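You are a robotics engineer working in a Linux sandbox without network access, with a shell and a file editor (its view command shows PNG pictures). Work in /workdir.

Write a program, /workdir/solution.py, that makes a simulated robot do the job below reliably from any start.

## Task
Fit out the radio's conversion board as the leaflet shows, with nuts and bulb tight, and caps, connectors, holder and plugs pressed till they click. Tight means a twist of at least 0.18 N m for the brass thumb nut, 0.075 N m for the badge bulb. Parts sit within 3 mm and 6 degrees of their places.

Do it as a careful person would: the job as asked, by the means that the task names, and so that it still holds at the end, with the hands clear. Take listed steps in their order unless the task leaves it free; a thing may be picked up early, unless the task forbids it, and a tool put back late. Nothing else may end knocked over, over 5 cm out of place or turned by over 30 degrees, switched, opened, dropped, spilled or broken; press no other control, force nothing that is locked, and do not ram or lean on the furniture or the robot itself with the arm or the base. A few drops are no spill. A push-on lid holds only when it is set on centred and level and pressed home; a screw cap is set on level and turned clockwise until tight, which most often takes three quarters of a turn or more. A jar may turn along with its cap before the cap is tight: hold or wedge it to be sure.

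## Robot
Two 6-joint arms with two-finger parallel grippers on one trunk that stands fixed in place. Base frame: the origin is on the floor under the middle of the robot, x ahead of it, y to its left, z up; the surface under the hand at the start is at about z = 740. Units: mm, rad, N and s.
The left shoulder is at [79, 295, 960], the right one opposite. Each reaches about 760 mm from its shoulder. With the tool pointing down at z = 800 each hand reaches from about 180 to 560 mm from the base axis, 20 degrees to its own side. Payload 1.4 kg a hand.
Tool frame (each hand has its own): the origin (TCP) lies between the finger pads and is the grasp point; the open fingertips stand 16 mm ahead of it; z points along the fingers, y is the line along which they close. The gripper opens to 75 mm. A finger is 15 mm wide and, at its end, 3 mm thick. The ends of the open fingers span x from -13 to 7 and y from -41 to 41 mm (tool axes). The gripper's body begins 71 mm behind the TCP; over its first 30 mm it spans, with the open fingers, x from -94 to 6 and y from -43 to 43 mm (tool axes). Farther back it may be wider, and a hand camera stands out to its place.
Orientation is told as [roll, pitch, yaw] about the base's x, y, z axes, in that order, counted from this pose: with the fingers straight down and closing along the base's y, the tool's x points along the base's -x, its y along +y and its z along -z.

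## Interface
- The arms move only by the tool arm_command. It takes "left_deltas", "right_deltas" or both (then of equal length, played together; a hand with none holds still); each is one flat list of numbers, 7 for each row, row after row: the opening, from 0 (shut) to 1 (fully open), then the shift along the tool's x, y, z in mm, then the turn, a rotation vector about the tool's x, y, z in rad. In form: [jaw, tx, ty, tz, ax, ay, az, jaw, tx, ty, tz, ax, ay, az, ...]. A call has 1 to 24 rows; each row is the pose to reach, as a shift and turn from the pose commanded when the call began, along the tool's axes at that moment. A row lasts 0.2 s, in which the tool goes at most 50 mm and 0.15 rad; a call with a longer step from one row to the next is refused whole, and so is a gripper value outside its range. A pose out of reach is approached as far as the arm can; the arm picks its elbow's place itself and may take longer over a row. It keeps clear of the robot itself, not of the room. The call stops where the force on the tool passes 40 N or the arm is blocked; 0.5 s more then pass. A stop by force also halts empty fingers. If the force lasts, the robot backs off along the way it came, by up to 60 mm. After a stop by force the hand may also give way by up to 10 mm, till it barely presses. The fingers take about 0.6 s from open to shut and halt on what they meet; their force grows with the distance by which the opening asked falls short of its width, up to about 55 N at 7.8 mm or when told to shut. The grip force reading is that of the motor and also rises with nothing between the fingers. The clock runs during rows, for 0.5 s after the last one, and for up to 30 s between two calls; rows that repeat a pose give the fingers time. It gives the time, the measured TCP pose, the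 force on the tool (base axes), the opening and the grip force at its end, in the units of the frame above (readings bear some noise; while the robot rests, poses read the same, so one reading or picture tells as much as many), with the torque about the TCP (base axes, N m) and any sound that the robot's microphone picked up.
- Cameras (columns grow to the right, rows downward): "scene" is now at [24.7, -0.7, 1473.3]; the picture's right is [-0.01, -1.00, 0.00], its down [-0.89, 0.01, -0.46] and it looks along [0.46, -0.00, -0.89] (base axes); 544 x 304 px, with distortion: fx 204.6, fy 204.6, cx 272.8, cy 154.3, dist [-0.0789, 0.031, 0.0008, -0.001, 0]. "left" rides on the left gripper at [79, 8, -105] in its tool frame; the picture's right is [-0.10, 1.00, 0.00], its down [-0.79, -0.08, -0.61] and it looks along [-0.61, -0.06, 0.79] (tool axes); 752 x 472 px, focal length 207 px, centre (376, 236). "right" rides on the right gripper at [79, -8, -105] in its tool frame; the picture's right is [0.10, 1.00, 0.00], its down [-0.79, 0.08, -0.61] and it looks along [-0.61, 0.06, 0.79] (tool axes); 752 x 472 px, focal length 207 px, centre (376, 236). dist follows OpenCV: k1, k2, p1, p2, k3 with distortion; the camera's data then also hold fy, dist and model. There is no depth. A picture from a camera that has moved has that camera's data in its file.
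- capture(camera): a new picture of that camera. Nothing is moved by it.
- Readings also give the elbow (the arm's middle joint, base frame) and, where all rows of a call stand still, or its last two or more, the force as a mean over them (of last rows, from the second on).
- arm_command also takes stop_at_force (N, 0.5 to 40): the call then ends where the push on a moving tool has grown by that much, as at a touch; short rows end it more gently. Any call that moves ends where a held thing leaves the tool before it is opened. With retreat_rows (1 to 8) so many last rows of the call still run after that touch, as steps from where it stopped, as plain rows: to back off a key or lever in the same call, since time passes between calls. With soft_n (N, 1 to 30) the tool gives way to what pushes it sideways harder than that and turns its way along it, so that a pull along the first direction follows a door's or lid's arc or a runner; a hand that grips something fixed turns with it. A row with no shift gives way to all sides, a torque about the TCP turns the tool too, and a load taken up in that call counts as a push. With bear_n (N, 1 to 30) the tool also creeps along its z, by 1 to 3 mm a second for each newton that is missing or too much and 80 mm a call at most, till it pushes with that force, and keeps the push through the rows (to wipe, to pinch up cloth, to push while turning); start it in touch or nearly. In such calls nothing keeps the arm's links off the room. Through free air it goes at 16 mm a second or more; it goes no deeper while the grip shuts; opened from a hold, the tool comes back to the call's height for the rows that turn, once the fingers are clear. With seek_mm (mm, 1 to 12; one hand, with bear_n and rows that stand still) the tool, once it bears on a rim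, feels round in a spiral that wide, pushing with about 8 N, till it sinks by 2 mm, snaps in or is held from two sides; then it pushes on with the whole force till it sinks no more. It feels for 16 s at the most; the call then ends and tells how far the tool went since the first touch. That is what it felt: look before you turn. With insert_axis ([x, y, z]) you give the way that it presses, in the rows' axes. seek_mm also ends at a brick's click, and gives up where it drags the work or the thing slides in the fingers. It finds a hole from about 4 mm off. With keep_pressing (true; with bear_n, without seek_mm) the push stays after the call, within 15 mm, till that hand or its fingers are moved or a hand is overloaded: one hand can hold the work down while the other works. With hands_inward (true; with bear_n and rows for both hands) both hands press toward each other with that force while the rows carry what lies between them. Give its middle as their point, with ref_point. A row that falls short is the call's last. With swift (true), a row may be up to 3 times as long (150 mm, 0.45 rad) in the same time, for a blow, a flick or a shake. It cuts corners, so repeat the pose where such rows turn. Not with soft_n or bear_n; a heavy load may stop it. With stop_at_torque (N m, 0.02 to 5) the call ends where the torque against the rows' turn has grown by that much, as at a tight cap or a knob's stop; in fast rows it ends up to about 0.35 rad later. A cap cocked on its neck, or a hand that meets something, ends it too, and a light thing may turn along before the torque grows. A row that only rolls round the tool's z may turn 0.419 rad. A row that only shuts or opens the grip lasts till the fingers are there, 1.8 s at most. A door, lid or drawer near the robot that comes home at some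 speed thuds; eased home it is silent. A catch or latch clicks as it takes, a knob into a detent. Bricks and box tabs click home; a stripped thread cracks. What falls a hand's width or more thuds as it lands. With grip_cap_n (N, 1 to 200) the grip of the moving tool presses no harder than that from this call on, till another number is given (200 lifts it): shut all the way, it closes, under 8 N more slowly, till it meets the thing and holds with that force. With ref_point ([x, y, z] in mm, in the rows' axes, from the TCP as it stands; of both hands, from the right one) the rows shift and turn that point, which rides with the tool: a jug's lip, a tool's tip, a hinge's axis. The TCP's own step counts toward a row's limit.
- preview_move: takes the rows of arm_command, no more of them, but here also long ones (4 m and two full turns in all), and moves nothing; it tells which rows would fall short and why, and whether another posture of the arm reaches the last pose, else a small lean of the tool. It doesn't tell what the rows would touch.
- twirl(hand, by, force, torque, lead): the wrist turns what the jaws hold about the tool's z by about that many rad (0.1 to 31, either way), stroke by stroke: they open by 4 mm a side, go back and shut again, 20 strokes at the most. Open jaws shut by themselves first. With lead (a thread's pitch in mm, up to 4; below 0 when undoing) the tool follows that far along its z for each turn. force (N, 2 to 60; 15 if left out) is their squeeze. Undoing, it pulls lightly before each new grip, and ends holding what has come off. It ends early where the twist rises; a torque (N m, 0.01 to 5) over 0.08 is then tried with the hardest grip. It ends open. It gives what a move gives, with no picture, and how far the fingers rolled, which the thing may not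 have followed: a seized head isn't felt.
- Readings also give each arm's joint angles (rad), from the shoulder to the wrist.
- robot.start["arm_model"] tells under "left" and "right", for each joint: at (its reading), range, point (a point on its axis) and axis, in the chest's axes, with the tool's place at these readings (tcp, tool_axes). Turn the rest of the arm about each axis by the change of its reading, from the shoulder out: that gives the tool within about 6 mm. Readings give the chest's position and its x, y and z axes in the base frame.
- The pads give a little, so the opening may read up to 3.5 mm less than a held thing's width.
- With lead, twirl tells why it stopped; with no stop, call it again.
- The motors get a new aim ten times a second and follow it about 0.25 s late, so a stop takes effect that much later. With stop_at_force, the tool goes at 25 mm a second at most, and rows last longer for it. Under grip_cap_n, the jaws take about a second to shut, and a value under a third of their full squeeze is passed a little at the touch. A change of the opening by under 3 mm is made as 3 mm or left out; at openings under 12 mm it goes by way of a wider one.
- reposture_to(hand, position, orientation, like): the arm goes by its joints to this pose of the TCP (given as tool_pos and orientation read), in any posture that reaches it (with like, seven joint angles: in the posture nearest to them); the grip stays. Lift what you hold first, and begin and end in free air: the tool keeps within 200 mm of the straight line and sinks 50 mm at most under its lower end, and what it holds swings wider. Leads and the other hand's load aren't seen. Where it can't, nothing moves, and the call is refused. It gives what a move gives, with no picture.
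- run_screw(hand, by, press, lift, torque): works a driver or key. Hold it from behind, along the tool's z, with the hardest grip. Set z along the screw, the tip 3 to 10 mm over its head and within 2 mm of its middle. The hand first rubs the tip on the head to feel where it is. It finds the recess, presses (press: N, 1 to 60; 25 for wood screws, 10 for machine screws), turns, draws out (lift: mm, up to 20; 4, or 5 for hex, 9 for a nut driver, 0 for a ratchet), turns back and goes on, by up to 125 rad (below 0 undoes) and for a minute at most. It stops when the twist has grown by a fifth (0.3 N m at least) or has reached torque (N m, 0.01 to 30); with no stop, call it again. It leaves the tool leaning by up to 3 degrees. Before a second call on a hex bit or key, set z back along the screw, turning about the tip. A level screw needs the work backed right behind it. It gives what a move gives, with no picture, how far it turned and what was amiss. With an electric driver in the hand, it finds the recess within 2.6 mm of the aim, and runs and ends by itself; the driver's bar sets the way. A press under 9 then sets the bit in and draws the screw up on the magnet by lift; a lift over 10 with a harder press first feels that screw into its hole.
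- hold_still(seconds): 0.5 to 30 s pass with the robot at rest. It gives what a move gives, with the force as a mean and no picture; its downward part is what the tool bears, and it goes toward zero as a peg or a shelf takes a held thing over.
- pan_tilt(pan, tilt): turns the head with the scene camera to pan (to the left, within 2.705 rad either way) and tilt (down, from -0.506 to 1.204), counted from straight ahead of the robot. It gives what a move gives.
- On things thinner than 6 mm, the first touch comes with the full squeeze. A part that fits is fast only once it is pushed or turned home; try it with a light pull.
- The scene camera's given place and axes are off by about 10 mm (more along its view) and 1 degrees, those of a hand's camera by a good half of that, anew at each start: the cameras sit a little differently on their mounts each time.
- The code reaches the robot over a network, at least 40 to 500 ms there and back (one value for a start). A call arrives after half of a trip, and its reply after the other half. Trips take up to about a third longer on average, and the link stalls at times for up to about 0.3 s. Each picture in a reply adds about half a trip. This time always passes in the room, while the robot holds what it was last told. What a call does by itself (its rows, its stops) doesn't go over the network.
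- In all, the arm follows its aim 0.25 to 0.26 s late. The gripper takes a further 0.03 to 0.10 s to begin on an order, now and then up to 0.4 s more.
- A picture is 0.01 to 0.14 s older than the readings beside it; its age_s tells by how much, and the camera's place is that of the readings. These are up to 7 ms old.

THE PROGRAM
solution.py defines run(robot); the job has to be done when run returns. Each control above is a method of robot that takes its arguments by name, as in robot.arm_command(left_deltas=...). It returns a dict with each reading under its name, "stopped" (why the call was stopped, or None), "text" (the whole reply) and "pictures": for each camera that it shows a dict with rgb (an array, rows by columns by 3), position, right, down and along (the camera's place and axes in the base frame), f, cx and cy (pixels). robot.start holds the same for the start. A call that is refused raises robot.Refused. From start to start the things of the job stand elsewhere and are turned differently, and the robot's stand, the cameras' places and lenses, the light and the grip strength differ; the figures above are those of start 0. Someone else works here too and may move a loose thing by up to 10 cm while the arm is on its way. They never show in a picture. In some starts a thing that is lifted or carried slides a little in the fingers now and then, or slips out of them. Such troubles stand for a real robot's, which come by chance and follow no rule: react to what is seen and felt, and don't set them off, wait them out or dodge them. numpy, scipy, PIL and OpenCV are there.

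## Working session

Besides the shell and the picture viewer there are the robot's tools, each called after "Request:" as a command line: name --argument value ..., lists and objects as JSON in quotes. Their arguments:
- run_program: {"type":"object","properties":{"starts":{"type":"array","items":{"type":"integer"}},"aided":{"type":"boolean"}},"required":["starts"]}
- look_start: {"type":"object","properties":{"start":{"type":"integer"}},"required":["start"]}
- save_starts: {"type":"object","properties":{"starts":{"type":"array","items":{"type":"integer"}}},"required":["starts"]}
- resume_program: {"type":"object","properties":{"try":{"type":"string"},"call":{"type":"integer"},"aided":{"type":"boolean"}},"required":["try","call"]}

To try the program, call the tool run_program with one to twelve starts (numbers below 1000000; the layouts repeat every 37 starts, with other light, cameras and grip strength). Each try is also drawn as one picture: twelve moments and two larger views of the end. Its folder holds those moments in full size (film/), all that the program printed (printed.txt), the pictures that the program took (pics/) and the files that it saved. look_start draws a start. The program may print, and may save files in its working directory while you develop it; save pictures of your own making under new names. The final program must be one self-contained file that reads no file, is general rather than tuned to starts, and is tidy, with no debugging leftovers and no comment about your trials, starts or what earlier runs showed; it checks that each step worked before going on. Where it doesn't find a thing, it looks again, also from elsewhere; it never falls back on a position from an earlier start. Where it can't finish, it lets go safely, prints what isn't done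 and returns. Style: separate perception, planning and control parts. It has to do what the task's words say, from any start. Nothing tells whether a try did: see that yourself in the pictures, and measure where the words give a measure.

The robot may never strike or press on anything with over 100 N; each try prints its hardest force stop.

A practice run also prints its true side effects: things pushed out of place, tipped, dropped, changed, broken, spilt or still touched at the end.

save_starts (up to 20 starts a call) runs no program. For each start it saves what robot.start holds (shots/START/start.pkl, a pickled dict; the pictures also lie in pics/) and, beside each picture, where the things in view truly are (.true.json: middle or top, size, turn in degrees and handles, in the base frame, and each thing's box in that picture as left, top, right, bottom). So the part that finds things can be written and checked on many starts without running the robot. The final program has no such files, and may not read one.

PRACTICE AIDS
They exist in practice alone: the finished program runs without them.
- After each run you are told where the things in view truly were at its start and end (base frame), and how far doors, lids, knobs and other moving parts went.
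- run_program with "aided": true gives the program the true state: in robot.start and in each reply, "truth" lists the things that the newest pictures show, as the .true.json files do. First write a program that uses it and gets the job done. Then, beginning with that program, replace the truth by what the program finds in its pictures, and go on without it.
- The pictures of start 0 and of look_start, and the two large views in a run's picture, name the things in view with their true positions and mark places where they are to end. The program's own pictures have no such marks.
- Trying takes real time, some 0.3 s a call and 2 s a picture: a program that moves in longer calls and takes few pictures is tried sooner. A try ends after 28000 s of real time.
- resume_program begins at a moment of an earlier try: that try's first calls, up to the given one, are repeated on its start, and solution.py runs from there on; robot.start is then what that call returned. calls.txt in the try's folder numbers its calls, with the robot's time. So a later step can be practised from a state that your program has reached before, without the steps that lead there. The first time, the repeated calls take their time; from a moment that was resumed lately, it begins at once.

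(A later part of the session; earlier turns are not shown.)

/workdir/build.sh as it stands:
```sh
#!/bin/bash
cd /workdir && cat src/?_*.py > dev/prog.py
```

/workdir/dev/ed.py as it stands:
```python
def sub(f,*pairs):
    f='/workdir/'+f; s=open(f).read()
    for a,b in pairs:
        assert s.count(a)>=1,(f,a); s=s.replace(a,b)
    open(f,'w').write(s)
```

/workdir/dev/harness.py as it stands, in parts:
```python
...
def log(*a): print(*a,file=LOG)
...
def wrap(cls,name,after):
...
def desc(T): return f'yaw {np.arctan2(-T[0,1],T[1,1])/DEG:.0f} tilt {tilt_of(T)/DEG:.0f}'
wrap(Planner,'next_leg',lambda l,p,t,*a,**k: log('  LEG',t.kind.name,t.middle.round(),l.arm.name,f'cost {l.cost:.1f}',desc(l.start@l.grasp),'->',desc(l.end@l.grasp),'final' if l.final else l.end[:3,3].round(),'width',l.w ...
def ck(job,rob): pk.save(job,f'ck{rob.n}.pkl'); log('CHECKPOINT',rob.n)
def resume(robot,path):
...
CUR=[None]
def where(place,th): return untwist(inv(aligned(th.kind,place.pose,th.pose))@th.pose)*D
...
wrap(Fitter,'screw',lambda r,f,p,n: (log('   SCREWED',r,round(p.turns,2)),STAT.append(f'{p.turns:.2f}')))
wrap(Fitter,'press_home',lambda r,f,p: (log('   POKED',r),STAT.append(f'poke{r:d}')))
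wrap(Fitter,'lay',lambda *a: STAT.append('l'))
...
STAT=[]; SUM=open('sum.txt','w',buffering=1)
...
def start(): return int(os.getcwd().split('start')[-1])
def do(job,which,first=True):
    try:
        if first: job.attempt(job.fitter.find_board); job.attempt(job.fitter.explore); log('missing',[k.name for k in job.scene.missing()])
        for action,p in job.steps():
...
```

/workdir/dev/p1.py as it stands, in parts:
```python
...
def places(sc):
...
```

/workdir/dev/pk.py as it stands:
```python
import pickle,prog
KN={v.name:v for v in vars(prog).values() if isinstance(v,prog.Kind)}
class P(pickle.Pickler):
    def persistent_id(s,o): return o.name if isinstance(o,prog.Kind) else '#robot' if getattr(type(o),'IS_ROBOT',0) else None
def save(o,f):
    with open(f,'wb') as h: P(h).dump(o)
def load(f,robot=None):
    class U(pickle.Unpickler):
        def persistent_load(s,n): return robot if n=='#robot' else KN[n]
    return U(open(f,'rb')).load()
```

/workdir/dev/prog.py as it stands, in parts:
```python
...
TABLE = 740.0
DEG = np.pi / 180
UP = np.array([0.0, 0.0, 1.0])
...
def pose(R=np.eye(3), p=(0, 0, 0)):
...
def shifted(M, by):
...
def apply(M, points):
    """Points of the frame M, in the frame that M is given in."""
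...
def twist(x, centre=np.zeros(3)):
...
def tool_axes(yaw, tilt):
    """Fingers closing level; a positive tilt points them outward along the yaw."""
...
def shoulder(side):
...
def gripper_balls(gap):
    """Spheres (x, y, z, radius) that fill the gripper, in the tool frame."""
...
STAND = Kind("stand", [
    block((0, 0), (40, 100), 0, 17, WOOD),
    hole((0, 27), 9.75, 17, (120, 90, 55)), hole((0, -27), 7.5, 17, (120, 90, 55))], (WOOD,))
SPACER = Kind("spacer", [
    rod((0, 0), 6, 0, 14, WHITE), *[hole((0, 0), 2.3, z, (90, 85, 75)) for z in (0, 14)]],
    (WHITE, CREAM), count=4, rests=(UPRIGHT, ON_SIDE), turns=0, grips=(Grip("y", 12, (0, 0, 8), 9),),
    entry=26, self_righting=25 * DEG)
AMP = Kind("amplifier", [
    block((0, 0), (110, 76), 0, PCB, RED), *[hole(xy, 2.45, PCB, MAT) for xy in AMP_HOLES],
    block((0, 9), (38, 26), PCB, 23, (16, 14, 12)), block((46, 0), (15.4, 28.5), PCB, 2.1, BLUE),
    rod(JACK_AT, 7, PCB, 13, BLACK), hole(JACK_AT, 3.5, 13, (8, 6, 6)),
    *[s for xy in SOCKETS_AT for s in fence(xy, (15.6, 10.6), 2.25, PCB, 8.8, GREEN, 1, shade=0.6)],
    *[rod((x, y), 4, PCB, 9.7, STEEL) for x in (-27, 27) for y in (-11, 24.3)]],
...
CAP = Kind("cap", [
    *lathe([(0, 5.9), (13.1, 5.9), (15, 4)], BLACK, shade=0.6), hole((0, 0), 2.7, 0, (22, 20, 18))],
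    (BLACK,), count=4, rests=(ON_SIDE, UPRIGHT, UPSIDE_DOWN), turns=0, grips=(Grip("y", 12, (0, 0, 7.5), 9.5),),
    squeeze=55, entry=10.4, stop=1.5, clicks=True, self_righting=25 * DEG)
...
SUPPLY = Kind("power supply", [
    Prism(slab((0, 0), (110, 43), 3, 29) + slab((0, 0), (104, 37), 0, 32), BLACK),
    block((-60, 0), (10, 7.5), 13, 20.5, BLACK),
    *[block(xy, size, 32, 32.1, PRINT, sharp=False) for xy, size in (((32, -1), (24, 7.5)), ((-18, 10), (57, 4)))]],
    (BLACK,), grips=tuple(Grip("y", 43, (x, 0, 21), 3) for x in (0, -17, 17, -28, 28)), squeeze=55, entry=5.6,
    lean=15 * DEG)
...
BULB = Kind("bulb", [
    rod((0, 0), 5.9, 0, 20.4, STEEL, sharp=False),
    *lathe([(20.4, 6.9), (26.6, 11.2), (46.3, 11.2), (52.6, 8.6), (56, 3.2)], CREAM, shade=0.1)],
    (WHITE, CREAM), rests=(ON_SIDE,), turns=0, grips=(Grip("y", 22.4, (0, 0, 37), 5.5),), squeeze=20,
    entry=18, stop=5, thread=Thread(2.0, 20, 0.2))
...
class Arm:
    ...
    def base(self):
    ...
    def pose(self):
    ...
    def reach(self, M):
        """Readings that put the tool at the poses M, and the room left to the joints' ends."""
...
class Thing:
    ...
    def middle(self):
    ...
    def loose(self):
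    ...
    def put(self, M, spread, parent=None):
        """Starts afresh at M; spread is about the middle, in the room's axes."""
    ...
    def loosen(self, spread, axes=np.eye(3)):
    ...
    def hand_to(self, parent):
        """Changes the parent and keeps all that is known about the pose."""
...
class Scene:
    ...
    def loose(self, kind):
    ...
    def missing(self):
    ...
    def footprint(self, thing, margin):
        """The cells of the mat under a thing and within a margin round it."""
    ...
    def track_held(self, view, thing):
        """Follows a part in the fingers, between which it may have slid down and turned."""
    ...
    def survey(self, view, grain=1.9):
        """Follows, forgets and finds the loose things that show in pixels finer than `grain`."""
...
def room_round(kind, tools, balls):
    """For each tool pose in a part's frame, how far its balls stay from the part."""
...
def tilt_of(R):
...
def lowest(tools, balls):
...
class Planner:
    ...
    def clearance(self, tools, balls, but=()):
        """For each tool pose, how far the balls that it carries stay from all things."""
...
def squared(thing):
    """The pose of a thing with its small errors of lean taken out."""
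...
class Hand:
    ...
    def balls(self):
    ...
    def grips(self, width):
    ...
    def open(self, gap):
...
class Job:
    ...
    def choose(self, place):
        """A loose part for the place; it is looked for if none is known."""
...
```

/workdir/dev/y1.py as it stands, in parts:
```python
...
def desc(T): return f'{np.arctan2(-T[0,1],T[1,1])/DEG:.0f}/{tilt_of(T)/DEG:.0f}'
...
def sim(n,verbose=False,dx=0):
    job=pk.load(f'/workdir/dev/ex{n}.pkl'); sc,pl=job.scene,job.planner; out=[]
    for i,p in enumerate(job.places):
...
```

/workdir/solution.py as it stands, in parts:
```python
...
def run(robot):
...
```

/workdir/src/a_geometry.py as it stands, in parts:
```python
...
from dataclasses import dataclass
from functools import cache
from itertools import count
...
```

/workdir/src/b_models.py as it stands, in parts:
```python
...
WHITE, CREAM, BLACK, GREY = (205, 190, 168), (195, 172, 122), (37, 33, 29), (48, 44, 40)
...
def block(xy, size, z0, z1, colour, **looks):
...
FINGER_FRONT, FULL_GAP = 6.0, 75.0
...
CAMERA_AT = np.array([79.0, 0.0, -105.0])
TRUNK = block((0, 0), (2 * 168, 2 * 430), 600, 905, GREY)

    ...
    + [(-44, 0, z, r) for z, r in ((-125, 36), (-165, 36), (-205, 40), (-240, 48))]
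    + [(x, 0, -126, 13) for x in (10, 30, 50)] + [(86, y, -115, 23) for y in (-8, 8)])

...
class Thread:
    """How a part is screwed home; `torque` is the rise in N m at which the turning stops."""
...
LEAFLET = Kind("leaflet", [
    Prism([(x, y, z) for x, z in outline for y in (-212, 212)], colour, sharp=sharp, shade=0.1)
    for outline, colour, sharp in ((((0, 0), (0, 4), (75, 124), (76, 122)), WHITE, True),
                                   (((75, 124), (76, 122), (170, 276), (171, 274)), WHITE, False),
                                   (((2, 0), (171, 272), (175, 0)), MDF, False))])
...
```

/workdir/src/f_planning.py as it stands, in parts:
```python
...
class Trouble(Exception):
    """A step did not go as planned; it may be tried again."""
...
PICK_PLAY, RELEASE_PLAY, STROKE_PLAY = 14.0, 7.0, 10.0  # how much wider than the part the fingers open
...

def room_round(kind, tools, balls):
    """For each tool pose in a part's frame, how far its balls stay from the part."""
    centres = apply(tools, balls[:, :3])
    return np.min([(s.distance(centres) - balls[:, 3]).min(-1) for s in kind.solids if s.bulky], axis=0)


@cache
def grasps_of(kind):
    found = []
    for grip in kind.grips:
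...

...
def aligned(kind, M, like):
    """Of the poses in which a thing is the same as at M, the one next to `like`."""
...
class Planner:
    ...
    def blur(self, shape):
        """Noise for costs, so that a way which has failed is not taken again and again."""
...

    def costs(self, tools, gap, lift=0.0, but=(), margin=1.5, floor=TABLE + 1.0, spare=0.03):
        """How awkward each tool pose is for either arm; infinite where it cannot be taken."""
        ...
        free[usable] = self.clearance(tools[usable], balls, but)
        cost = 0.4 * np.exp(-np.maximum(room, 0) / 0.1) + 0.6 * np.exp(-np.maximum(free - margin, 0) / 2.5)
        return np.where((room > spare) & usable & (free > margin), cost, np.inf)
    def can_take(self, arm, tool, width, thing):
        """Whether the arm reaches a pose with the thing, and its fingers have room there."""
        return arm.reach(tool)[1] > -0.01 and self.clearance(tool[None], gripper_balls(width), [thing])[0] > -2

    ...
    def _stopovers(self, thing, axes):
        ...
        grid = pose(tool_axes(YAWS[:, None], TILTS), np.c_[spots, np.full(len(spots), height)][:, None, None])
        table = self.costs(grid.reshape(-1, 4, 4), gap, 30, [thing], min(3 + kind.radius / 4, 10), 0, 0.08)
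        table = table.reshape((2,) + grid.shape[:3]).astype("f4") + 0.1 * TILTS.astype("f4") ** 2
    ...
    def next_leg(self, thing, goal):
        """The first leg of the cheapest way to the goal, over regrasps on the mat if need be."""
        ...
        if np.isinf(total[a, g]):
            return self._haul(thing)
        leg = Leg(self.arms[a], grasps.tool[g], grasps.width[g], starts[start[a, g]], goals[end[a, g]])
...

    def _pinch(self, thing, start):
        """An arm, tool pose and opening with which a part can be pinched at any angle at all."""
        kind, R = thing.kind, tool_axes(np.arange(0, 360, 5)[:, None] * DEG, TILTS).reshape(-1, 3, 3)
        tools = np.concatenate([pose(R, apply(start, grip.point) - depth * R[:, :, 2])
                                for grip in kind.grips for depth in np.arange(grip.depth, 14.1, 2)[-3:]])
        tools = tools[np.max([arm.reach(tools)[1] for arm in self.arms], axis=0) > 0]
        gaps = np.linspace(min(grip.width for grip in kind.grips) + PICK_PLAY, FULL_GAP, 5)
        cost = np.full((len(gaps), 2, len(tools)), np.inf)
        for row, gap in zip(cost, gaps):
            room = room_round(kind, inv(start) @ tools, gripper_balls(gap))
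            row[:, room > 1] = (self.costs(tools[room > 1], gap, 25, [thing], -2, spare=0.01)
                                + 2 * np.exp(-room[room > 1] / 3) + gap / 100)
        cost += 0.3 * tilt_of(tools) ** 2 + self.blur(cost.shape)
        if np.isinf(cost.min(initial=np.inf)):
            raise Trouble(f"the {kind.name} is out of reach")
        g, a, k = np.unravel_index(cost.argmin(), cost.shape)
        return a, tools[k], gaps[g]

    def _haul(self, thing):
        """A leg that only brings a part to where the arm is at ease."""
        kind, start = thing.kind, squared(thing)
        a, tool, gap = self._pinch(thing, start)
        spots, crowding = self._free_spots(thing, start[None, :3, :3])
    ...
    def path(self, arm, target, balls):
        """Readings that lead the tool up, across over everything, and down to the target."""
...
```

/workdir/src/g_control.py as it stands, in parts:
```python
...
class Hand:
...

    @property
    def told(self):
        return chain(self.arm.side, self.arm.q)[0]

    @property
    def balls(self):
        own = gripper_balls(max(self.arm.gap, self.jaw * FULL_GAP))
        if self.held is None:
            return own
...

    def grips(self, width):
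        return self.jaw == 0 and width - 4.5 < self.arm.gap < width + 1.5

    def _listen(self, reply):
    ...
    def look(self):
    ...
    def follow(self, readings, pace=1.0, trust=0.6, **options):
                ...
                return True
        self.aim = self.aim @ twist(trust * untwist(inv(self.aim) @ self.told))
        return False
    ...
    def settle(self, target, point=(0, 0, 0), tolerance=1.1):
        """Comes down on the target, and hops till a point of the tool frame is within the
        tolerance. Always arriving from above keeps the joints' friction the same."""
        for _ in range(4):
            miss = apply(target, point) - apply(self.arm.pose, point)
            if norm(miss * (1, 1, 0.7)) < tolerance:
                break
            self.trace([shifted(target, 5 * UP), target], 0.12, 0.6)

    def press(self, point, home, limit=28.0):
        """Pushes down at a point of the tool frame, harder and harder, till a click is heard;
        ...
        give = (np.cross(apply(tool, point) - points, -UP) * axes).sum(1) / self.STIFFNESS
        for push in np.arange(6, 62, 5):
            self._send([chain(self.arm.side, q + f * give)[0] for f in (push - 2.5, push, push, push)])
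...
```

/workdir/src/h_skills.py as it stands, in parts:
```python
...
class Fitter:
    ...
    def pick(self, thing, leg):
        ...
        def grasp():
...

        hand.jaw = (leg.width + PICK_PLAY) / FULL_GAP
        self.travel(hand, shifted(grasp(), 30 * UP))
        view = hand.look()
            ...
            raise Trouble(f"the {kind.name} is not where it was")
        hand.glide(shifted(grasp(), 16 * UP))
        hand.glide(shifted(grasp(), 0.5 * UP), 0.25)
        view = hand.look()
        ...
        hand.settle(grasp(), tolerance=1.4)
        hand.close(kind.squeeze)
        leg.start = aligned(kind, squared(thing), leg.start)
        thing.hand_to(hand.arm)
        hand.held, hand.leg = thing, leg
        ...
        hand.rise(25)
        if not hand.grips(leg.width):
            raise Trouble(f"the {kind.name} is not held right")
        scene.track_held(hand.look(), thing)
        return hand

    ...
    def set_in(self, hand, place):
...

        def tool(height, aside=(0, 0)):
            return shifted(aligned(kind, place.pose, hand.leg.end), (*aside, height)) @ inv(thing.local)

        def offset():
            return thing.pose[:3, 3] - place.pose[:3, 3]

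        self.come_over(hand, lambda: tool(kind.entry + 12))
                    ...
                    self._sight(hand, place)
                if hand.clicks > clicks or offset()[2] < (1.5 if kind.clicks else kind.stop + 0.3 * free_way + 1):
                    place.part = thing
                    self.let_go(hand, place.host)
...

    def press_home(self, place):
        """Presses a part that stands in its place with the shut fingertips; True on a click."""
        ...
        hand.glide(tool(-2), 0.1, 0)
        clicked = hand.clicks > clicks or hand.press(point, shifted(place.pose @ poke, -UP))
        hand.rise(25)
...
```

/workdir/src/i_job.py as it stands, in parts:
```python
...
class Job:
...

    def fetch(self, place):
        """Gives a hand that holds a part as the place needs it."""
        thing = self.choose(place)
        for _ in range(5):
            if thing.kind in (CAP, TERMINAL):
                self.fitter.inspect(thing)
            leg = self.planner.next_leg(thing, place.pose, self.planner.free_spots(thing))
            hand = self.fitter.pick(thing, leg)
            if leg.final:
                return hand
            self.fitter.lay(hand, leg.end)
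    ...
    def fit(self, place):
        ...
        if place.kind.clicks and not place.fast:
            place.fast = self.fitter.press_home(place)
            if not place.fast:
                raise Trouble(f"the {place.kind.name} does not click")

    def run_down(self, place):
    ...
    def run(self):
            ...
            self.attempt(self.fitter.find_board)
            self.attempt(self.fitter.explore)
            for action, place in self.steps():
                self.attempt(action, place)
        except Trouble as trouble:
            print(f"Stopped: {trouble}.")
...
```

```bash
cd /workdir/dev && cat > y2.py <<'E'
import sys
from prog import *
import pk
from y1 import desc
np.set_printoptions(precision=2,suppress=True,linewidth=200)
for n,kind,xy,upto in((1,CAP,(731,-226),0),(3,CAP,(668,25),0),(3,CAP,(668,25),5),(7,AMP,(776,-197),0)):
    job=pk.load(f'ex{n}.pkl'); sc,pl=job.scene,job.planner
    for p in job.places[:upto]: p.part=job.choose(p); p.part.put(p.pose,np.full(6,.01),p.host)
    th=min(sc.loose(kind),key=lambda t:norm(t.middle[:2]-xy)); start=squared(th)
    R=tool_axes(np.arange(0,360,5)[:,None]*DEG,np.arange(-60,71,2.5)*DEG).reshape(-1,3,3)
    T=np.concatenate([pose(R,apply(start,g.point)-d*R[:,:,2]) for g in kind.grips for d in np.arange(g.depth,17.1,1.5)])
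    gap=kind.grips[0].width+16+10*(kind is AMP); B=gripper_balls(gap)
    room=np.max([a.reach(T)[1] for a in pl.arms],0); m=(room>-0.12)&(lowest(T,B)>TABLE); T=T[m]; room=room[m]
    cl=pl.clearance(T,B,[th]); own=room_round(kind,inv(start)@T,B)
    print(n,th.middle.round(),[(a.base[:3,3]+apply(a.base,shoulder(a.side))-a.base[:3,3]).round() for a in pl.arms],[a.errors[:6].round(3) for a in pl.arms][1])
    for lo in(-0.1,-0.05,0,0.03):
        for sg in(1,-1):
            k=np.flatnonzero((room>lo)&(tilt_of(T)*sg>0))
            if len(k):
                j=k[np.minimum(cl,own)[k].argmax()]; who=min((t for t in sc.things if t is not th),key=lambda t:pl.clearance(T[j][None],B,[x for x in sc.things if x is not t])[0]).kind.name
                print('  room>',lo,desc(T[j]),f'room {room[j]:.2f} clear {cl[j]:.1f} {who} own {own[j]:.1f} floor {lowest(T[j],B)-TABLE:.1f}')
E
python y2.py
```

```text
1 [ 731. -226.  746.] [array([ 60., 301., 961.]), array([  56., -304.,  961.])] [ 0.01  0.01 -0.01 -0.05  0.01  0.06]
  room> -0.1 15/42 room -0.10 clear 20.0 board own 6.5 floor 0.3
  room> -0.05 15/45 room -0.02 clear 20.0 board own 6.5 floor 0.2
  room> 0 15/48 room 0.06 clear 20.0 board own 6.5 floor 0.1
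  room> 0.03 15/48 room 0.06 clear 20.0 board own 6.5 floor 0.1
3 [668.  25. 746.] [array([ 55., 301., 960.]), array([  67., -305.,  959.])] [-0.02  0.    0.01  0.01 -0.04  0.02]
  room> -0.1 -35/42 room -0.02 clear 6.4 board own 6.0 floor 3.6
  room> -0.05 -35/42 room -0.02 clear 6.4 board own 6.0 floor 3.6
  room> 0 -30/42 room 0.00 clear 7.1 board own 5.6 floor 3.6
  room> 0.03 -35/45 room 0.06 clear 0.4 board own 6.0 floor 3.4
3 [668.  25. 746.] [array([ 55., 301., 960.]), array([  67., -305.,  959.])] [-0.02  0.    0.01  0.01 -0.04  0.02]
  room> -0.1 -35/42 room -0.02 clear 6.4 board own 6.0 floor 3.6
  room> -0.05 -35/42 room -0.02 clear 6.4 board own 6.0 floor 3.6
  room> 0 -30/42 room 0.00 clear 7.1 board own 5.6 floor 3.6
  room> 0.03 -35/45 room 0.06 clear 0.4 board own 6.0 floor 3.4
7 [ 776. -197.  751.] [array([ 58., 302., 961.]), array([  65., -299.,  961.])] [-0.    0.01 -0.01 -0.04 -0.03  0.04]
  room> -0.1 -10/52 room -0.10 clear 11.8 cap own 4.5 floor 6.1
  room> -0.05 -0/52 room -0.04 clear 5.0 bulb own 2.3 floor 3.8
```

```bash
cd /workdir/dev && python -c "
import cProfile,pstats,y1,prog
print(len(prog.gripper_balls(20)))
cProfile.run('y1.sim(5)','/tmp/p')
pstats.Stats('/tmp/p').sort_stats('cumtime').print_stats(16)" | grep -v "^$" | cut -c1-130
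```

```text
187
5 [480. -14.] 8:capx3H38(5/35) 10:terx3 11:powx2H75(60/45) 18:lamx2H75(50/-0)
Fri Jan  1 22:13:40 2027    /tmp/p
         575028 function calls (569319 primitive calls) in 112.011 seconds
   Ordered by: cumulative time
   List reduced from 322 to 16 due to restriction <16>
   ncalls  tottime  percall  cumtime  percall filename:lineno(function)
        1    0.000    0.000  112.011  112.011 {built-in method builtins.exec}
        1    0.000    0.000  112.011  112.011 <string>:1(<module>)
        1    0.006    0.006  112.011  112.011 /workdir/dev/y1.py:18(sim)
       30    0.276    0.009  107.807    3.594 /workdir/dev/prog.py:1532(next_leg)
      193    0.057    0.000  106.953    0.554 /workdir/dev/prog.py:1454(costs)
      193   33.073    0.171  105.338    0.546 /workdir/dev/prog.py:1435(clearance)
    62712   67.497    0.001   67.497    0.001 {method 'reduce' of 'numpy.ufunc' objects}
    36785    0.034    0.000   65.091    0.002 {method 'max' of 'numpy.ndarray' objects}
        7    0.693    0.099   48.869    6.981 /workdir/dev/prog.py:1515(_stopovers)
       60    0.026    0.000   48.232    0.804 /workdir/dev/prog.py:1471(_holds)
     4136    4.409    0.001   11.524    0.003 /workdir/dev/prog.py:187(distance)
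        3    0.001    0.000    9.642    3.214 /workdir/dev/prog.py:1584(_haul)
        3    0.012    0.004    8.503    2.834 /workdir/dev/prog.py:1566(_pinch)
        3    0.002    0.001    2.556    0.852 /workdir/dev/prog.py:1600(stroke)
```

```bash
cd /workdir && python - <<'E'
import sys; sys.path.insert(0,'dev')
from ed import sub
s=open('src/f_planning.py').read()
a=s.index("def room_round("); b=s.index("@cache\ndef grasps_of")
s=s[:a]+'''@cache
def distance_to(kind):
    """A function that looks up how far points in a kind's frame are from it."""
    step, low = max(kind.radius / 60, 0.8), kind.low - 15
    last = np.ceil((kind.high + 15 - low) / step).astype(int)
    grid = low + step * np.moveaxis(np.indices(last + 1), 0, -1)
    field = reduce(np.minimum, (s.distance(grid) for s in kind.solids if s.bulky))

    def distance(points):
        cells = np.moveaxis((points - low) / step, -1, 0)
        inside = np.array([c.clip(0, n) for c, n in zip(cells, last)])
        return ndimage.map_coordinates(field, inside, order=1) + step * norm(cells - inside, axis=0)

    return distance


def room_round(kind, tools, balls):
    """For each tool pose in a part's frame, how far its balls stay from the part."""
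    return (distance_to(kind)(apply(tools, balls[:, :3])) - balls[:, 3]).min(-1)


'''+s[b:]
a=s.index("        centres = apply(tools, balls[:, :3])\n        room = np.minimum((TRUNK"); b=s.index("    def costs(self")
s=s[:a]+'''        x, y, z = centres = (tools[:, :3, :3] @ balls[:, :3].T + tools[:, :3, 3:]).swapaxes(0, 1).astype("f4")
        room = np.minimum((np.maximum(x - TRUNK_FRONT, z - TRUNK_TOP) - balls[:, 3]).min(1), self.FAR)
        top = np.where(x > self.scene.leaflet.pose[0, 3] - 80, LEAFLET.high[2], 105)
        which, ball = np.nonzero(z - balls[:, 3] < TABLE + top + self.FAR)
        points, radii = centres[:, which, ball], balls[ball, 3].astype("f4")
        for thing in self.scene.things:
            if thing not in but and not thing.held:
                corners = apply(thing.pose, thing.kind.corners)
                close = np.arange(len(radii))
                for k in (1, 0, 2):
                    beyond = abs(points[k, close] - (corners[:, k].min() + corners[:, k].max()) / 2)
                    close = close[beyond - radii[close] < np.ptp(corners[:, k]) / 2 + self.FAR]
                local = apply(inv(thing.pose), points[:, close].T)
                np.minimum.at(room, which[close], distance_to(thing.kind)(local) - radii[close])
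        return room

'''+s[b:]
a=s.index("    def _pinch("); b=s.index("    def _haul(")
s=s[:a]+'''    def _pinch(self, thing, start):
        """An arm, tool pose and opening with which a part can be pinched at any angle at all."""
        kind, tilts = thing.kind, np.r_[-40:40:10, 40:58:2] * DEG
        R = tool_axes(np.arange(0, 360, 7.5)[:, None] * DEG, tilts).reshape(-1, 3, 3)
        short = min(kind.radius / 4, 12) * R[:, :, 2] * (1, 1, 0)
        tools = np.concatenate([pose(R, apply(start, grip.point) - depth * R[:, :, 2] - k * short) for k in (0, 1)
                                for grip in kind.grips[:3] for depth in np.arange(grip.depth, 14.1, 2)[-3:]])
        tools = tools[np.max([arm.reach(tools)[1] for arm in self.arms], axis=0) > -0.03]
        gaps = np.linspace(min(grip.width for grip in kind.grips) + PICK_PLAY, FULL_GAP, 5)
        cost = np.full((len(gaps), 2, len(tools)), np.inf)
        for row, gap in zip(cost, gaps):
            room = room_round(kind, inv(start) @ tools, gripper_balls(gap))
            row[:, room > 1] = (self.costs(tools[room > 1], gap, 25, [thing], -2, spare=-0.03)
                                + 2 * np.exp(-room[room > 1] / 3) + gap / 100)
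        cost += 0.3 * tilt_of(tools) ** 2 + self.blur(cost.shape)
        cost += 0.03 * norm(apply(tools, (0, 0, kind.grips[0].depth)) - apply(start, kind.grips[0].point), axis=1)
        if np.isinf(cost.min(initial=np.inf)):
            raise Trouble(f"the {kind.name} is out of reach")
        g, a, k = np.unravel_index(cost.argmin(), cost.shape)
        return a, tools[k], gaps[g]

'''+s[b:]
open('src/f_planning.py','w').write(s)
sub('src/f_planning.py',("min(3 + kind.radius / 4, 10), 0, 0.08)","min(3 + kind.radius / 4, 10), TABLE - 6, 0.08)"),
("cost = 0.4 * np.exp(-np.maximum(room, 0) / 0.1) +","cost = 0.4 * np.exp(-np.maximum(room, -0.1) / 0.1) +"))
sub('src/a_geometry.py',("from functools import cache","from functools import cache, reduce"))
sub('src/b_models.py',("TRUNK = block((0, 0), (2 * 168, 2 * 430), 600, 905, GREY)","TRUNK_FRONT, TRUNK_TOP = 168.0, 905.0"),("(86, y, -115, 23)","(86, y, -115, 21.5)"))
E
./build.sh; cd dev; time (python y1.py 0 1 2 3 4 > /tmp/a.txt 2>&1 & python y1.py 5 6 7 8 9 > /tmp/b.txt 2>&1; wait); cat /tmp/a.txt /tmp/b.txt
```

```text
0 [477.  78.] 14:thumb?
1 [579.  36.] 
   **8:cap[ 731. -226.] the cap is out of reach ['pick: room -0.48 clear -99.0  -74/-75 r-0.98', 'put ok']** 9:terx3 10:terx3H39(-128/-30) 11:powx2L15(91/-0) 12:clamp? 13:stroke10 14:thumb? 19:stroke13
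2 [503. 104.] 9:terx3 11:powx2H75(60/42)
3 [524.  46.] 
   **6:cap[668.  25.] the cap is out of reach ['pick: room -0.15 clear -18.7 board -54/50 r0.04', 'put ok']** 9:terx3 11:powx3H75(-60/44) 17:lever?
4 [555. 131.] 9:terx3 11:powx2H75(52/42)L5(89/-5) 13:thux2H75(30/46) 19:stroke13
5 [480. -14.] 8:capx3H38(-0/30) 10:terx3 11:powx2H75(60/46) 18:lamx2H75(52/10)
6 [531. 132.] 8:capx2H38(-0/40) 10:terx4H51(22/46) 14:thumb?
7 [521.  50.] 4:ampx2H75(0/54) 5:capx2H38(30/30) 9:terx3 11:powx2H75(-60/54)
8 [539.  37.] 10:terx3 
   **11:power[707. 335.] the power supply is out of reach ['pick: room -0.37 clear -99.0  -98/-75 r-0.50', 'put: room 0.11 clear -3.9 board 85/55 r0.05']** 13:stroke13
9 [515.  31.] 4:ampli? 8:capx2H38(23/42) 10:terx3 11:powx2H75(-67/40)
real	1m48.046s
user	3m15.022s
sys	0m14.960s
```

```bash
cd /workdir && python - <<'E'
import sys; sys.path.insert(0,'dev')
from ed import sub
s=open('src/f_planning.py').read()
a=s.index("    def _pinch("); b=s.index("    def _haul(")
s=s[:a]+'''    def _pinch(self, thing, start):
        """An arm, tool pose and opening with which a part can be pinched at any angle at all."""
        kind, tilts = thing.kind, np.r_[-40:40:10, 40:58:2] * DEG
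        R = tool_axes(np.arange(0, 360, 5)[:, None] * DEG, tilts).reshape(-1, 3, 3)
        ideal = np.array([pose(R, apply(start, grip.point) - grip.depth * R[:, :, 2]) for grip in kind.grips])
        shallow, short = -(13 - kind.grips[0].depth) * R[:, :, 2], -min(kind.radius / 4, 12) * R[:, :, 2] * (1, 1, 0)
        tools = np.array([shifted(ideal, by) for by in (0, shallow, shallow + short)])
        tools = shifted(tools, np.clip(TABLE + 1.2 - lowest(tools, gripper_balls(0)), 0, 4)[..., None] * UP)
        some = np.max([arm.reach(tools)[1] for arm in self.arms], axis=0) > -0.03
        tools, aside = tools[some], norm(tools - ideal, axis=(-1, -2))[some]
        gaps = np.linspace(min(grip.width for grip in kind.grips) + PICK_PLAY, FULL_GAP, 5)
        cost = np.full((len(gaps), 2, len(tools)), np.inf)
        for row, gap in zip(cost, gaps):
            room = room_round(kind, inv(start) @ tools, gripper_balls(gap))
            row[:, room > 1] = (self.costs(tools[room > 1], gap, 25, [thing], -2, spare=-0.03)
                                + 2 * np.exp(-room[room > 1] / 3) + gap / 100)
        cost += 0.3 * tilt_of(tools) ** 2 + 0.03 * aside + self.blur(cost.shape)
        if np.isinf(cost.min(initial=np.inf)):
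            raise Trouble(f"the {kind.name} is out of reach")
        g, a, k = np.unravel_index(cost.argmin(), cost.shape)
        return a, tools[k], gaps[g]

'''+s[b:]
open('src/f_planning.py','w').write(s)
E
./build.sh; cd dev; time (python y1.py 1 3 > /tmp/a.txt 2>&1 & python y1.py 8 7 > /tmp/b.txt 2>&1; wait); cat /tmp/a.txt /tmp/b.txt; python y1.py 2 v | grep -A3 "^9 " | head -7
```

```text
1 [579.  36.] 8:capx2H38(10/50) 9:terx3 10:terx3H39(-125/-30) 11:powx2L15(91/-0) 12:clamp? 13:stroke10 14:thumb? 19:stroke13
3 [524.  46.] 6:capx2H38(-25/44) 9:terx3 11:powx3H75(-55/40) 17:lever?
8 [539.  37.] 10:terx3 11:powx2H75(30/52)L10(85/-10) 13:stroke13
7 [521.  50.] 4:ampx2H58(5/54) 5:capx2H38(30/30) 9:terx3 11:powx2H75(125/-30)
9 terminal block [ 483. -249.  747.] right  -9/5 120/5 [ 361. -190.  746.]
9 terminal block [ 355. -180.  747.] right  120/-40 45/50 [360. 130. 740.]
9 terminal block [360. 130. 751.] left  -45/-5 -91/-5 [432. 185. 771.]
10 terminal block [ 330. -244.  747.] right  16/-35 45/50 [359. 129. 740.]
10 terminal block [360. 130. 751.] left  45/-0 -1/0 [432. 149. 771.]
11 power supply [649. 346. 756.] left askew 75 -120/-30 105/-30 [481. 379. 740.]
real	0m32.791s
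user	0m59.898s
sys	0m4.251s
```

```bash
cd /workdir && python - <<'E'
import sys; sys.path.insert(0,'dev')
from ed import sub
sub('src/f_planning.py',
("return arm.reach(tool)[1] > -0.01 and","return arm.reach(tool)[1] > -0.05 and"),
("gripper_balls(width), [thing])[0] > -2","gripper_balls(width), [thing])[0] > -3"),
)
sub('src/g_control.py',
("""    def grips(self, width):
        return self.jaw == 0 and width - 4.5 < self.arm.gap < width + 1.5
""","""    @property
    def bears(self):
        \"\"\"Whether the tool rests on something.\"\"\"
        return self.force[2] > 7

    def grips(self, width, askew=False):
        return self.jaw == 0 and (5 if askew else width - 4.5) < self.arm.gap < width + (13 if askew else 1.5)
"""),
("""        self.aim = self.aim @ twist(trust * untwist""","""        self.aim = self.aim @ twist(trust * (not self.bears) * untwist"""),
("""        tolerance. Always arriving from above keeps the joints' friction the same.\"\"\"
        for _ in range(4):
            miss = apply(target, point) - apply(self.arm.pose, point)
            if norm(miss * (1, 1, 0.7)) < tolerance:
                break
""","""        tolerance. Always arriving from above keeps the joints' friction the same.
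        Where it rests on something, it aims a little higher.\"\"\"
        for _ in range(4):
            if self.bears:
                target = shifted(target, 1.5 * UP)
            elif norm((apply(target, point) - apply(self.arm.pose, point)) * (1, 1, 0.7)) < tolerance:
                break
"""),
("def press(self, point, home, limit=28.0):","def press(self, point, home, limit=28.0):"),
("np.arange(6, 62, 5)","np.arange(6, 2.2 * limit, 5)"),
)
sub('src/h_skills.py',
("""        hand.jaw = (leg.width + PICK_PLAY) / FULL_GAP
""","""        hand.jaw = min((leg.width + PICK_PLAY) / FULL_GAP, 1.0)
"""),
("""        hand.glide(shifted(grasp(), 16 * UP))
""","""        if not self.planner.can_take(hand.arm, grasp(), leg.width + PICK_PLAY, thing):
            raise Trouble(f"the {kind.name} cannot be taken as planned")
        hand.glide(shifted(grasp(), 16 * UP))
"""),
("""        hand.close(kind.squeeze)
        leg.start = aligned(kind, squared(thing), leg.start)
""","""        if hand.bears:
            raise Trouble(f"the fingers do not get down round the {kind.name}")
        hand.close(kind.squeeze)
        leg.start = aligned(kind, squared(thing), leg.start)
        scene.mat |= scene.footprint(thing, 10)
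"""),
("""        if not hand.grips(leg.width):
            raise Trouble(f"the {kind.name} is not held right")
        scene.track_held(hand.look(), thing)
""","""        if not hand.grips(leg.width, leg.askew):
            raise Trouble(f"the {kind.name} is not held right")
        if leg.askew:
            thing.loosen([3, 3, 1, 3 * DEG, 3 * DEG, 15 * DEG])
        scene.track_held(hand.look(), thing)
"""),
("""        def tool(height, aside=(0, 0)):
            return shifted(aligned(kind, place.pose, hand.leg.end), (*aside, height)) @ inv(thing.local)

        def offset():
            return thing.pose[:3, 3] - place.pose[:3, 3]
""","""        def goal():
            return aligned(kind, place.pose, hand.leg.end) @ hand.leg.lean

        def tool(height, aside=(0, 0)):
            return shifted(goal(), (*aside, height)) @ inv(thing.local)

        def offset():
            return thing.pose[:3, 3] - goal()[:3, 3]
"""),
("""                if hand.clicks > clicks or offset()[2] < (1.5 if kind.clicks else kind.stop + 0.3 * free_way + 1):
""","""                inside = min(kind.entry - 2, 5) if kind.clicks else kind.stop + 0.3 * free_way + 1
                if hand.clicks > clicks or offset()[2] < inside:
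"""),
("def press_home(self, place):","def press_home(self, place, force):"),
("hand.press(point, shifted(place.pose @ poke, -UP))","hand.press(point, shifted(place.pose @ poke, -UP), force)"),
)
sub('src/i_job.py',
("""            leg = self.planner.next_leg(thing, place.pose, self.planner.free_spots(thing))
            hand = self.fitter.pick(thing, leg)
            if leg.final:
""","""            leg = self.plan(self.planner.next_leg, thing, place.pose)
            hand = self.fitter.pick(thing, leg)
            if leg.lean is not None:
"""),
("for _ in range(5):\n            if thing.kind in","for _ in range(6):\n            if thing.kind in"),
("""    def fetch(self, place):""","""    def plan(self, find_leg, thing, *goal):
        \"\"\"A leg for the thing; if there seems to be none, its surroundings get a closer look.\"\"\"
        try:
            return find_leg(thing, *goal)
        except Trouble:
            self.scene.survey(self.fitter.observe(thing.middle, 100 + thing.kind.radius))
            raise

    def gather(self):
        \"\"\"Fetches forward the far parts behind the board, before its fittings bar the way.\"\"\"
        board = self.scene.board.pose[:3, 3]
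        for thing in [t for t in self.scene.parts if t.loose and t.kind not in (SPACER, AMP, SUPPLY, STAND)]:
            far = min(norm((thing.middle - shoulder(side))[:2]) for side in (1, -1)) > 560
            if thing.loose and far and thing.middle[0] > board[0] + 60 and abs(thing.middle[1] - board[1]) < 170:
                leg = self.plan(self.planner.haul, thing)
                self.fitter.lay(self.fitter.pick(thing, leg), leg.end)

    def fetch(self, place):"""),
("""            place.fast = self.fitter.press_home(place)
            if not place.fast:
                raise Trouble(f"the {place.kind.name} does not click")
""","""            place.fast = any(self.fitter.press_home(place, force) for force in (28, 36))
        if place.kind.clicks and not place.fast:
            self.confirm(place)
            place.fast = place.part.pose[2, 3] < place.pose[2, 3] + 0.9
            if not place.fast:
                place.part.hand_to(None)
                place.part = None
                raise Trouble(f"the {place.kind.name} does not click")
"""),
("""            self.attempt(self.fitter.explore)
""","""            self.attempt(self.fitter.explore)
            with suppress(Trouble):
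                self.attempt(self.gather)
"""),
)
sub('src/f_planning.py',("self._haul(thing)","self.haul(thing)"),("def _haul(","def haul("))
sub('dev/harness.py',
("wrap(Planner,'next_leg',lambda l,p,t,*a,**k: log('  LEG',t.kind.name,t.middle.round(),l.arm.name,f'cost {l.cost:.1f}',desc(l.start@l.grasp),'->',desc(l.end@l.grasp),'final' if l.final else l.end[:3,3].round(),'width',l.width))",
 "wrap(Job,'plan',lambda l,j,f,t,*a,**k: (log('  LEG',t.kind.name,t.middle.round(),l.arm.name,desc(l.start@l.grasp),'->',desc(l.end@l.grasp),'final lean %.2f'%l.lean[2,1] if l.lean is not None else l.end[:3,3].round(),'width',l.width,'askew'*l.askew),l.askew and STAT.append('H')))"),
("lambda r,f,p: (log('   POKED'","lambda r,f,p,*a: (log('   POKED'"),
("log('missing',[k.name for k in job.scene.missing()])","print('missing',[k.name for k in job.scene.missing()],file=SUM)\n        if first=='g': job.attempt(job.gather)"),
)
E
./build.sh; cat > solution.py <<'E'
import sys; sys.path.insert(0,'/workdir/dev')
from harness import *
def run(robot):
    job,rob=resume(robot,'025_start74/ck174.pkl'); p=job.places[19]; CUR[0]=p
    for sq,tq,n in((30,0.15,4.5),(30,.25,.3),(40,.35,.3)):
        BULB.thread=Thread(2,sq,tq); log('TRY',sq,tq)
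        try: job.fitter.screw(p,n)
        except Trouble as t: log(t)
    job.confirm(p)
E
```

```text
(no output)
```

Request:
resume_program --try "025_start74" --call 174

```text
start 74: the program ran to its end; ended at 552 s after 84 calls; force stops 1, the hardest at 43 N; side effects: none; picture: runs/027_start74/film.png
truly, at the start (base frame, mm): conversion board middle [476.0, 76.0, 778.0], turned -93.0 degrees; red amplifier module middle [549.0, -168.0, 751.0], turned 16.0 degrees; white spacer middle [516.0, -88.0, 747.0], turned 147.0 degrees; white spacer middle [591.0, -93.0, 747.0], turned -108.0 degrees; white spacer middle [610.0, 142.0, 747.0], turned 158.0 degrees; white spacer middle [439.0, -207.0, 747.0], turned -79.0 degrees; black power supply middle [542.0, 311.0, 756.0], turned 31.0 degrees; wooden clamp bar middle [300.0, 186.0, 746.0], turned -160.0 degrees; black post cap middle [442.0, -302.0, 746.0], turned -131.0 degrees; black post cap middle [299.0, -71.0, 746.0], turned 76.0 degrees; black post cap middle [486.0, -254.0, 746.0], turned -111.0 degrees; black post cap middle [341.0, -93.0, 746.0], turned -155.0 degrees; green terminal block middle [288.0, -139.0, 746.0], turned 174.0 degrees; green terminal block middle [610.0, -39.0, 746.0], turned -128.0 degrees; brass thumb nut middle [308.0, 108.0, 747.0], turned 12.0 degrees; brass thumb nut middle [414.0, 280.0, 747.0], turned -105.0 degrees
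truly, at the end (base frame, mm): conversion board middle [470.0, 72.0, 778.0], turned -96.0 degrees; red amplifier module middle [549.0, -168.0, 751.0], turned 16.0 degrees; white spacer middle [516.0, -88.0, 747.0], turned 147.0 degrees; white spacer middle [591.0, -93.0, 747.0], turned -108.0 degrees; white spacer middle [610.0, 142.0, 747.0], turned 158.0 degrees; white spacer middle [439.0, -207.0, 747.0], turned -79.0 degrees; black power supply middle [542.0, 311.0, 756.0], turned 31.0 degrees; wooden clamp bar middle [300.0, 186.0, 746.0], turned -160.0 degrees; black post cap middle [442.0, -302.0, 746.0], turned -131.0 degrees; black post cap middle [299.0, -71.0, 746.0], turned 76.0 degrees; black post cap middle [486.0, -254.0, 746.0], turned -111.0 degrees; black post cap middle [341.0, -93.0, 746.0], turned -155.0 degrees; green terminal block middle [288.0, -139.0, 746.0], turned 174.0 degrees; green terminal block middle [610.0, -39.0, 746.0], turned -128.0 degrees; brass thumb nut middle [308.0, 108.0, 747.0], turned 12.0 degrees; brass thumb nut middle [414.0, 280.0, 747.0], turned -105.0 degrees
```

```bash
cd /workdir && ls && ls runs | tail -20 && grep -n "TRY\|SCREWED" runs/027_start74/log.txt | head -30 && wc -l src/*.py && cat solution.py
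```

```text
build.sh
dev
pics
rect.py
runs
shots
solution.py
src
start0
topdown.py
v
024_start111
024_start37
024_start74
025_start0
025_start1
025_start37
025_start38
025_start74
025_start75
026_start0
026_start1
026_start2
026_start3
026_start4
026_start5
026_start6
026_start7
026_start8
026_start9
027_start74
1:TRY 30 0.15
69:   SCREWED False 4.5
70:TRY 30 0.25
86:   SCREWED False 4.88
87:TRY 40 0.35
102:   SCREWED False 5.25
   130 src/a_geometry.py
   333 src/b_models.py
   208 src/c_belief.py
   348 src/d_vision.py
   293 src/e_scene.py
   389 src/f_planning.py
   132 src/g_control.py
   320 src/h_skills.py
   174 src/i_job.py
  2327 total
import sys; sys.path.insert(0,'/workdir/dev')
from harness import *
def run(robot):
    job,rob=resume(robot,'025_start74/ck174.pkl'); p=job.places[19]; CUR[0]=p
    for sq,tq,n in((30,0.15,4.5),(30,.25,.3),(40,.35,.3)):
        BULB.thread=Thread(2,sq,tq); log('TRY',sq,tq)
        try: job.fitter.screw(p,n)
        except Trouble as t: log(t)
    job.confirm(p)
```

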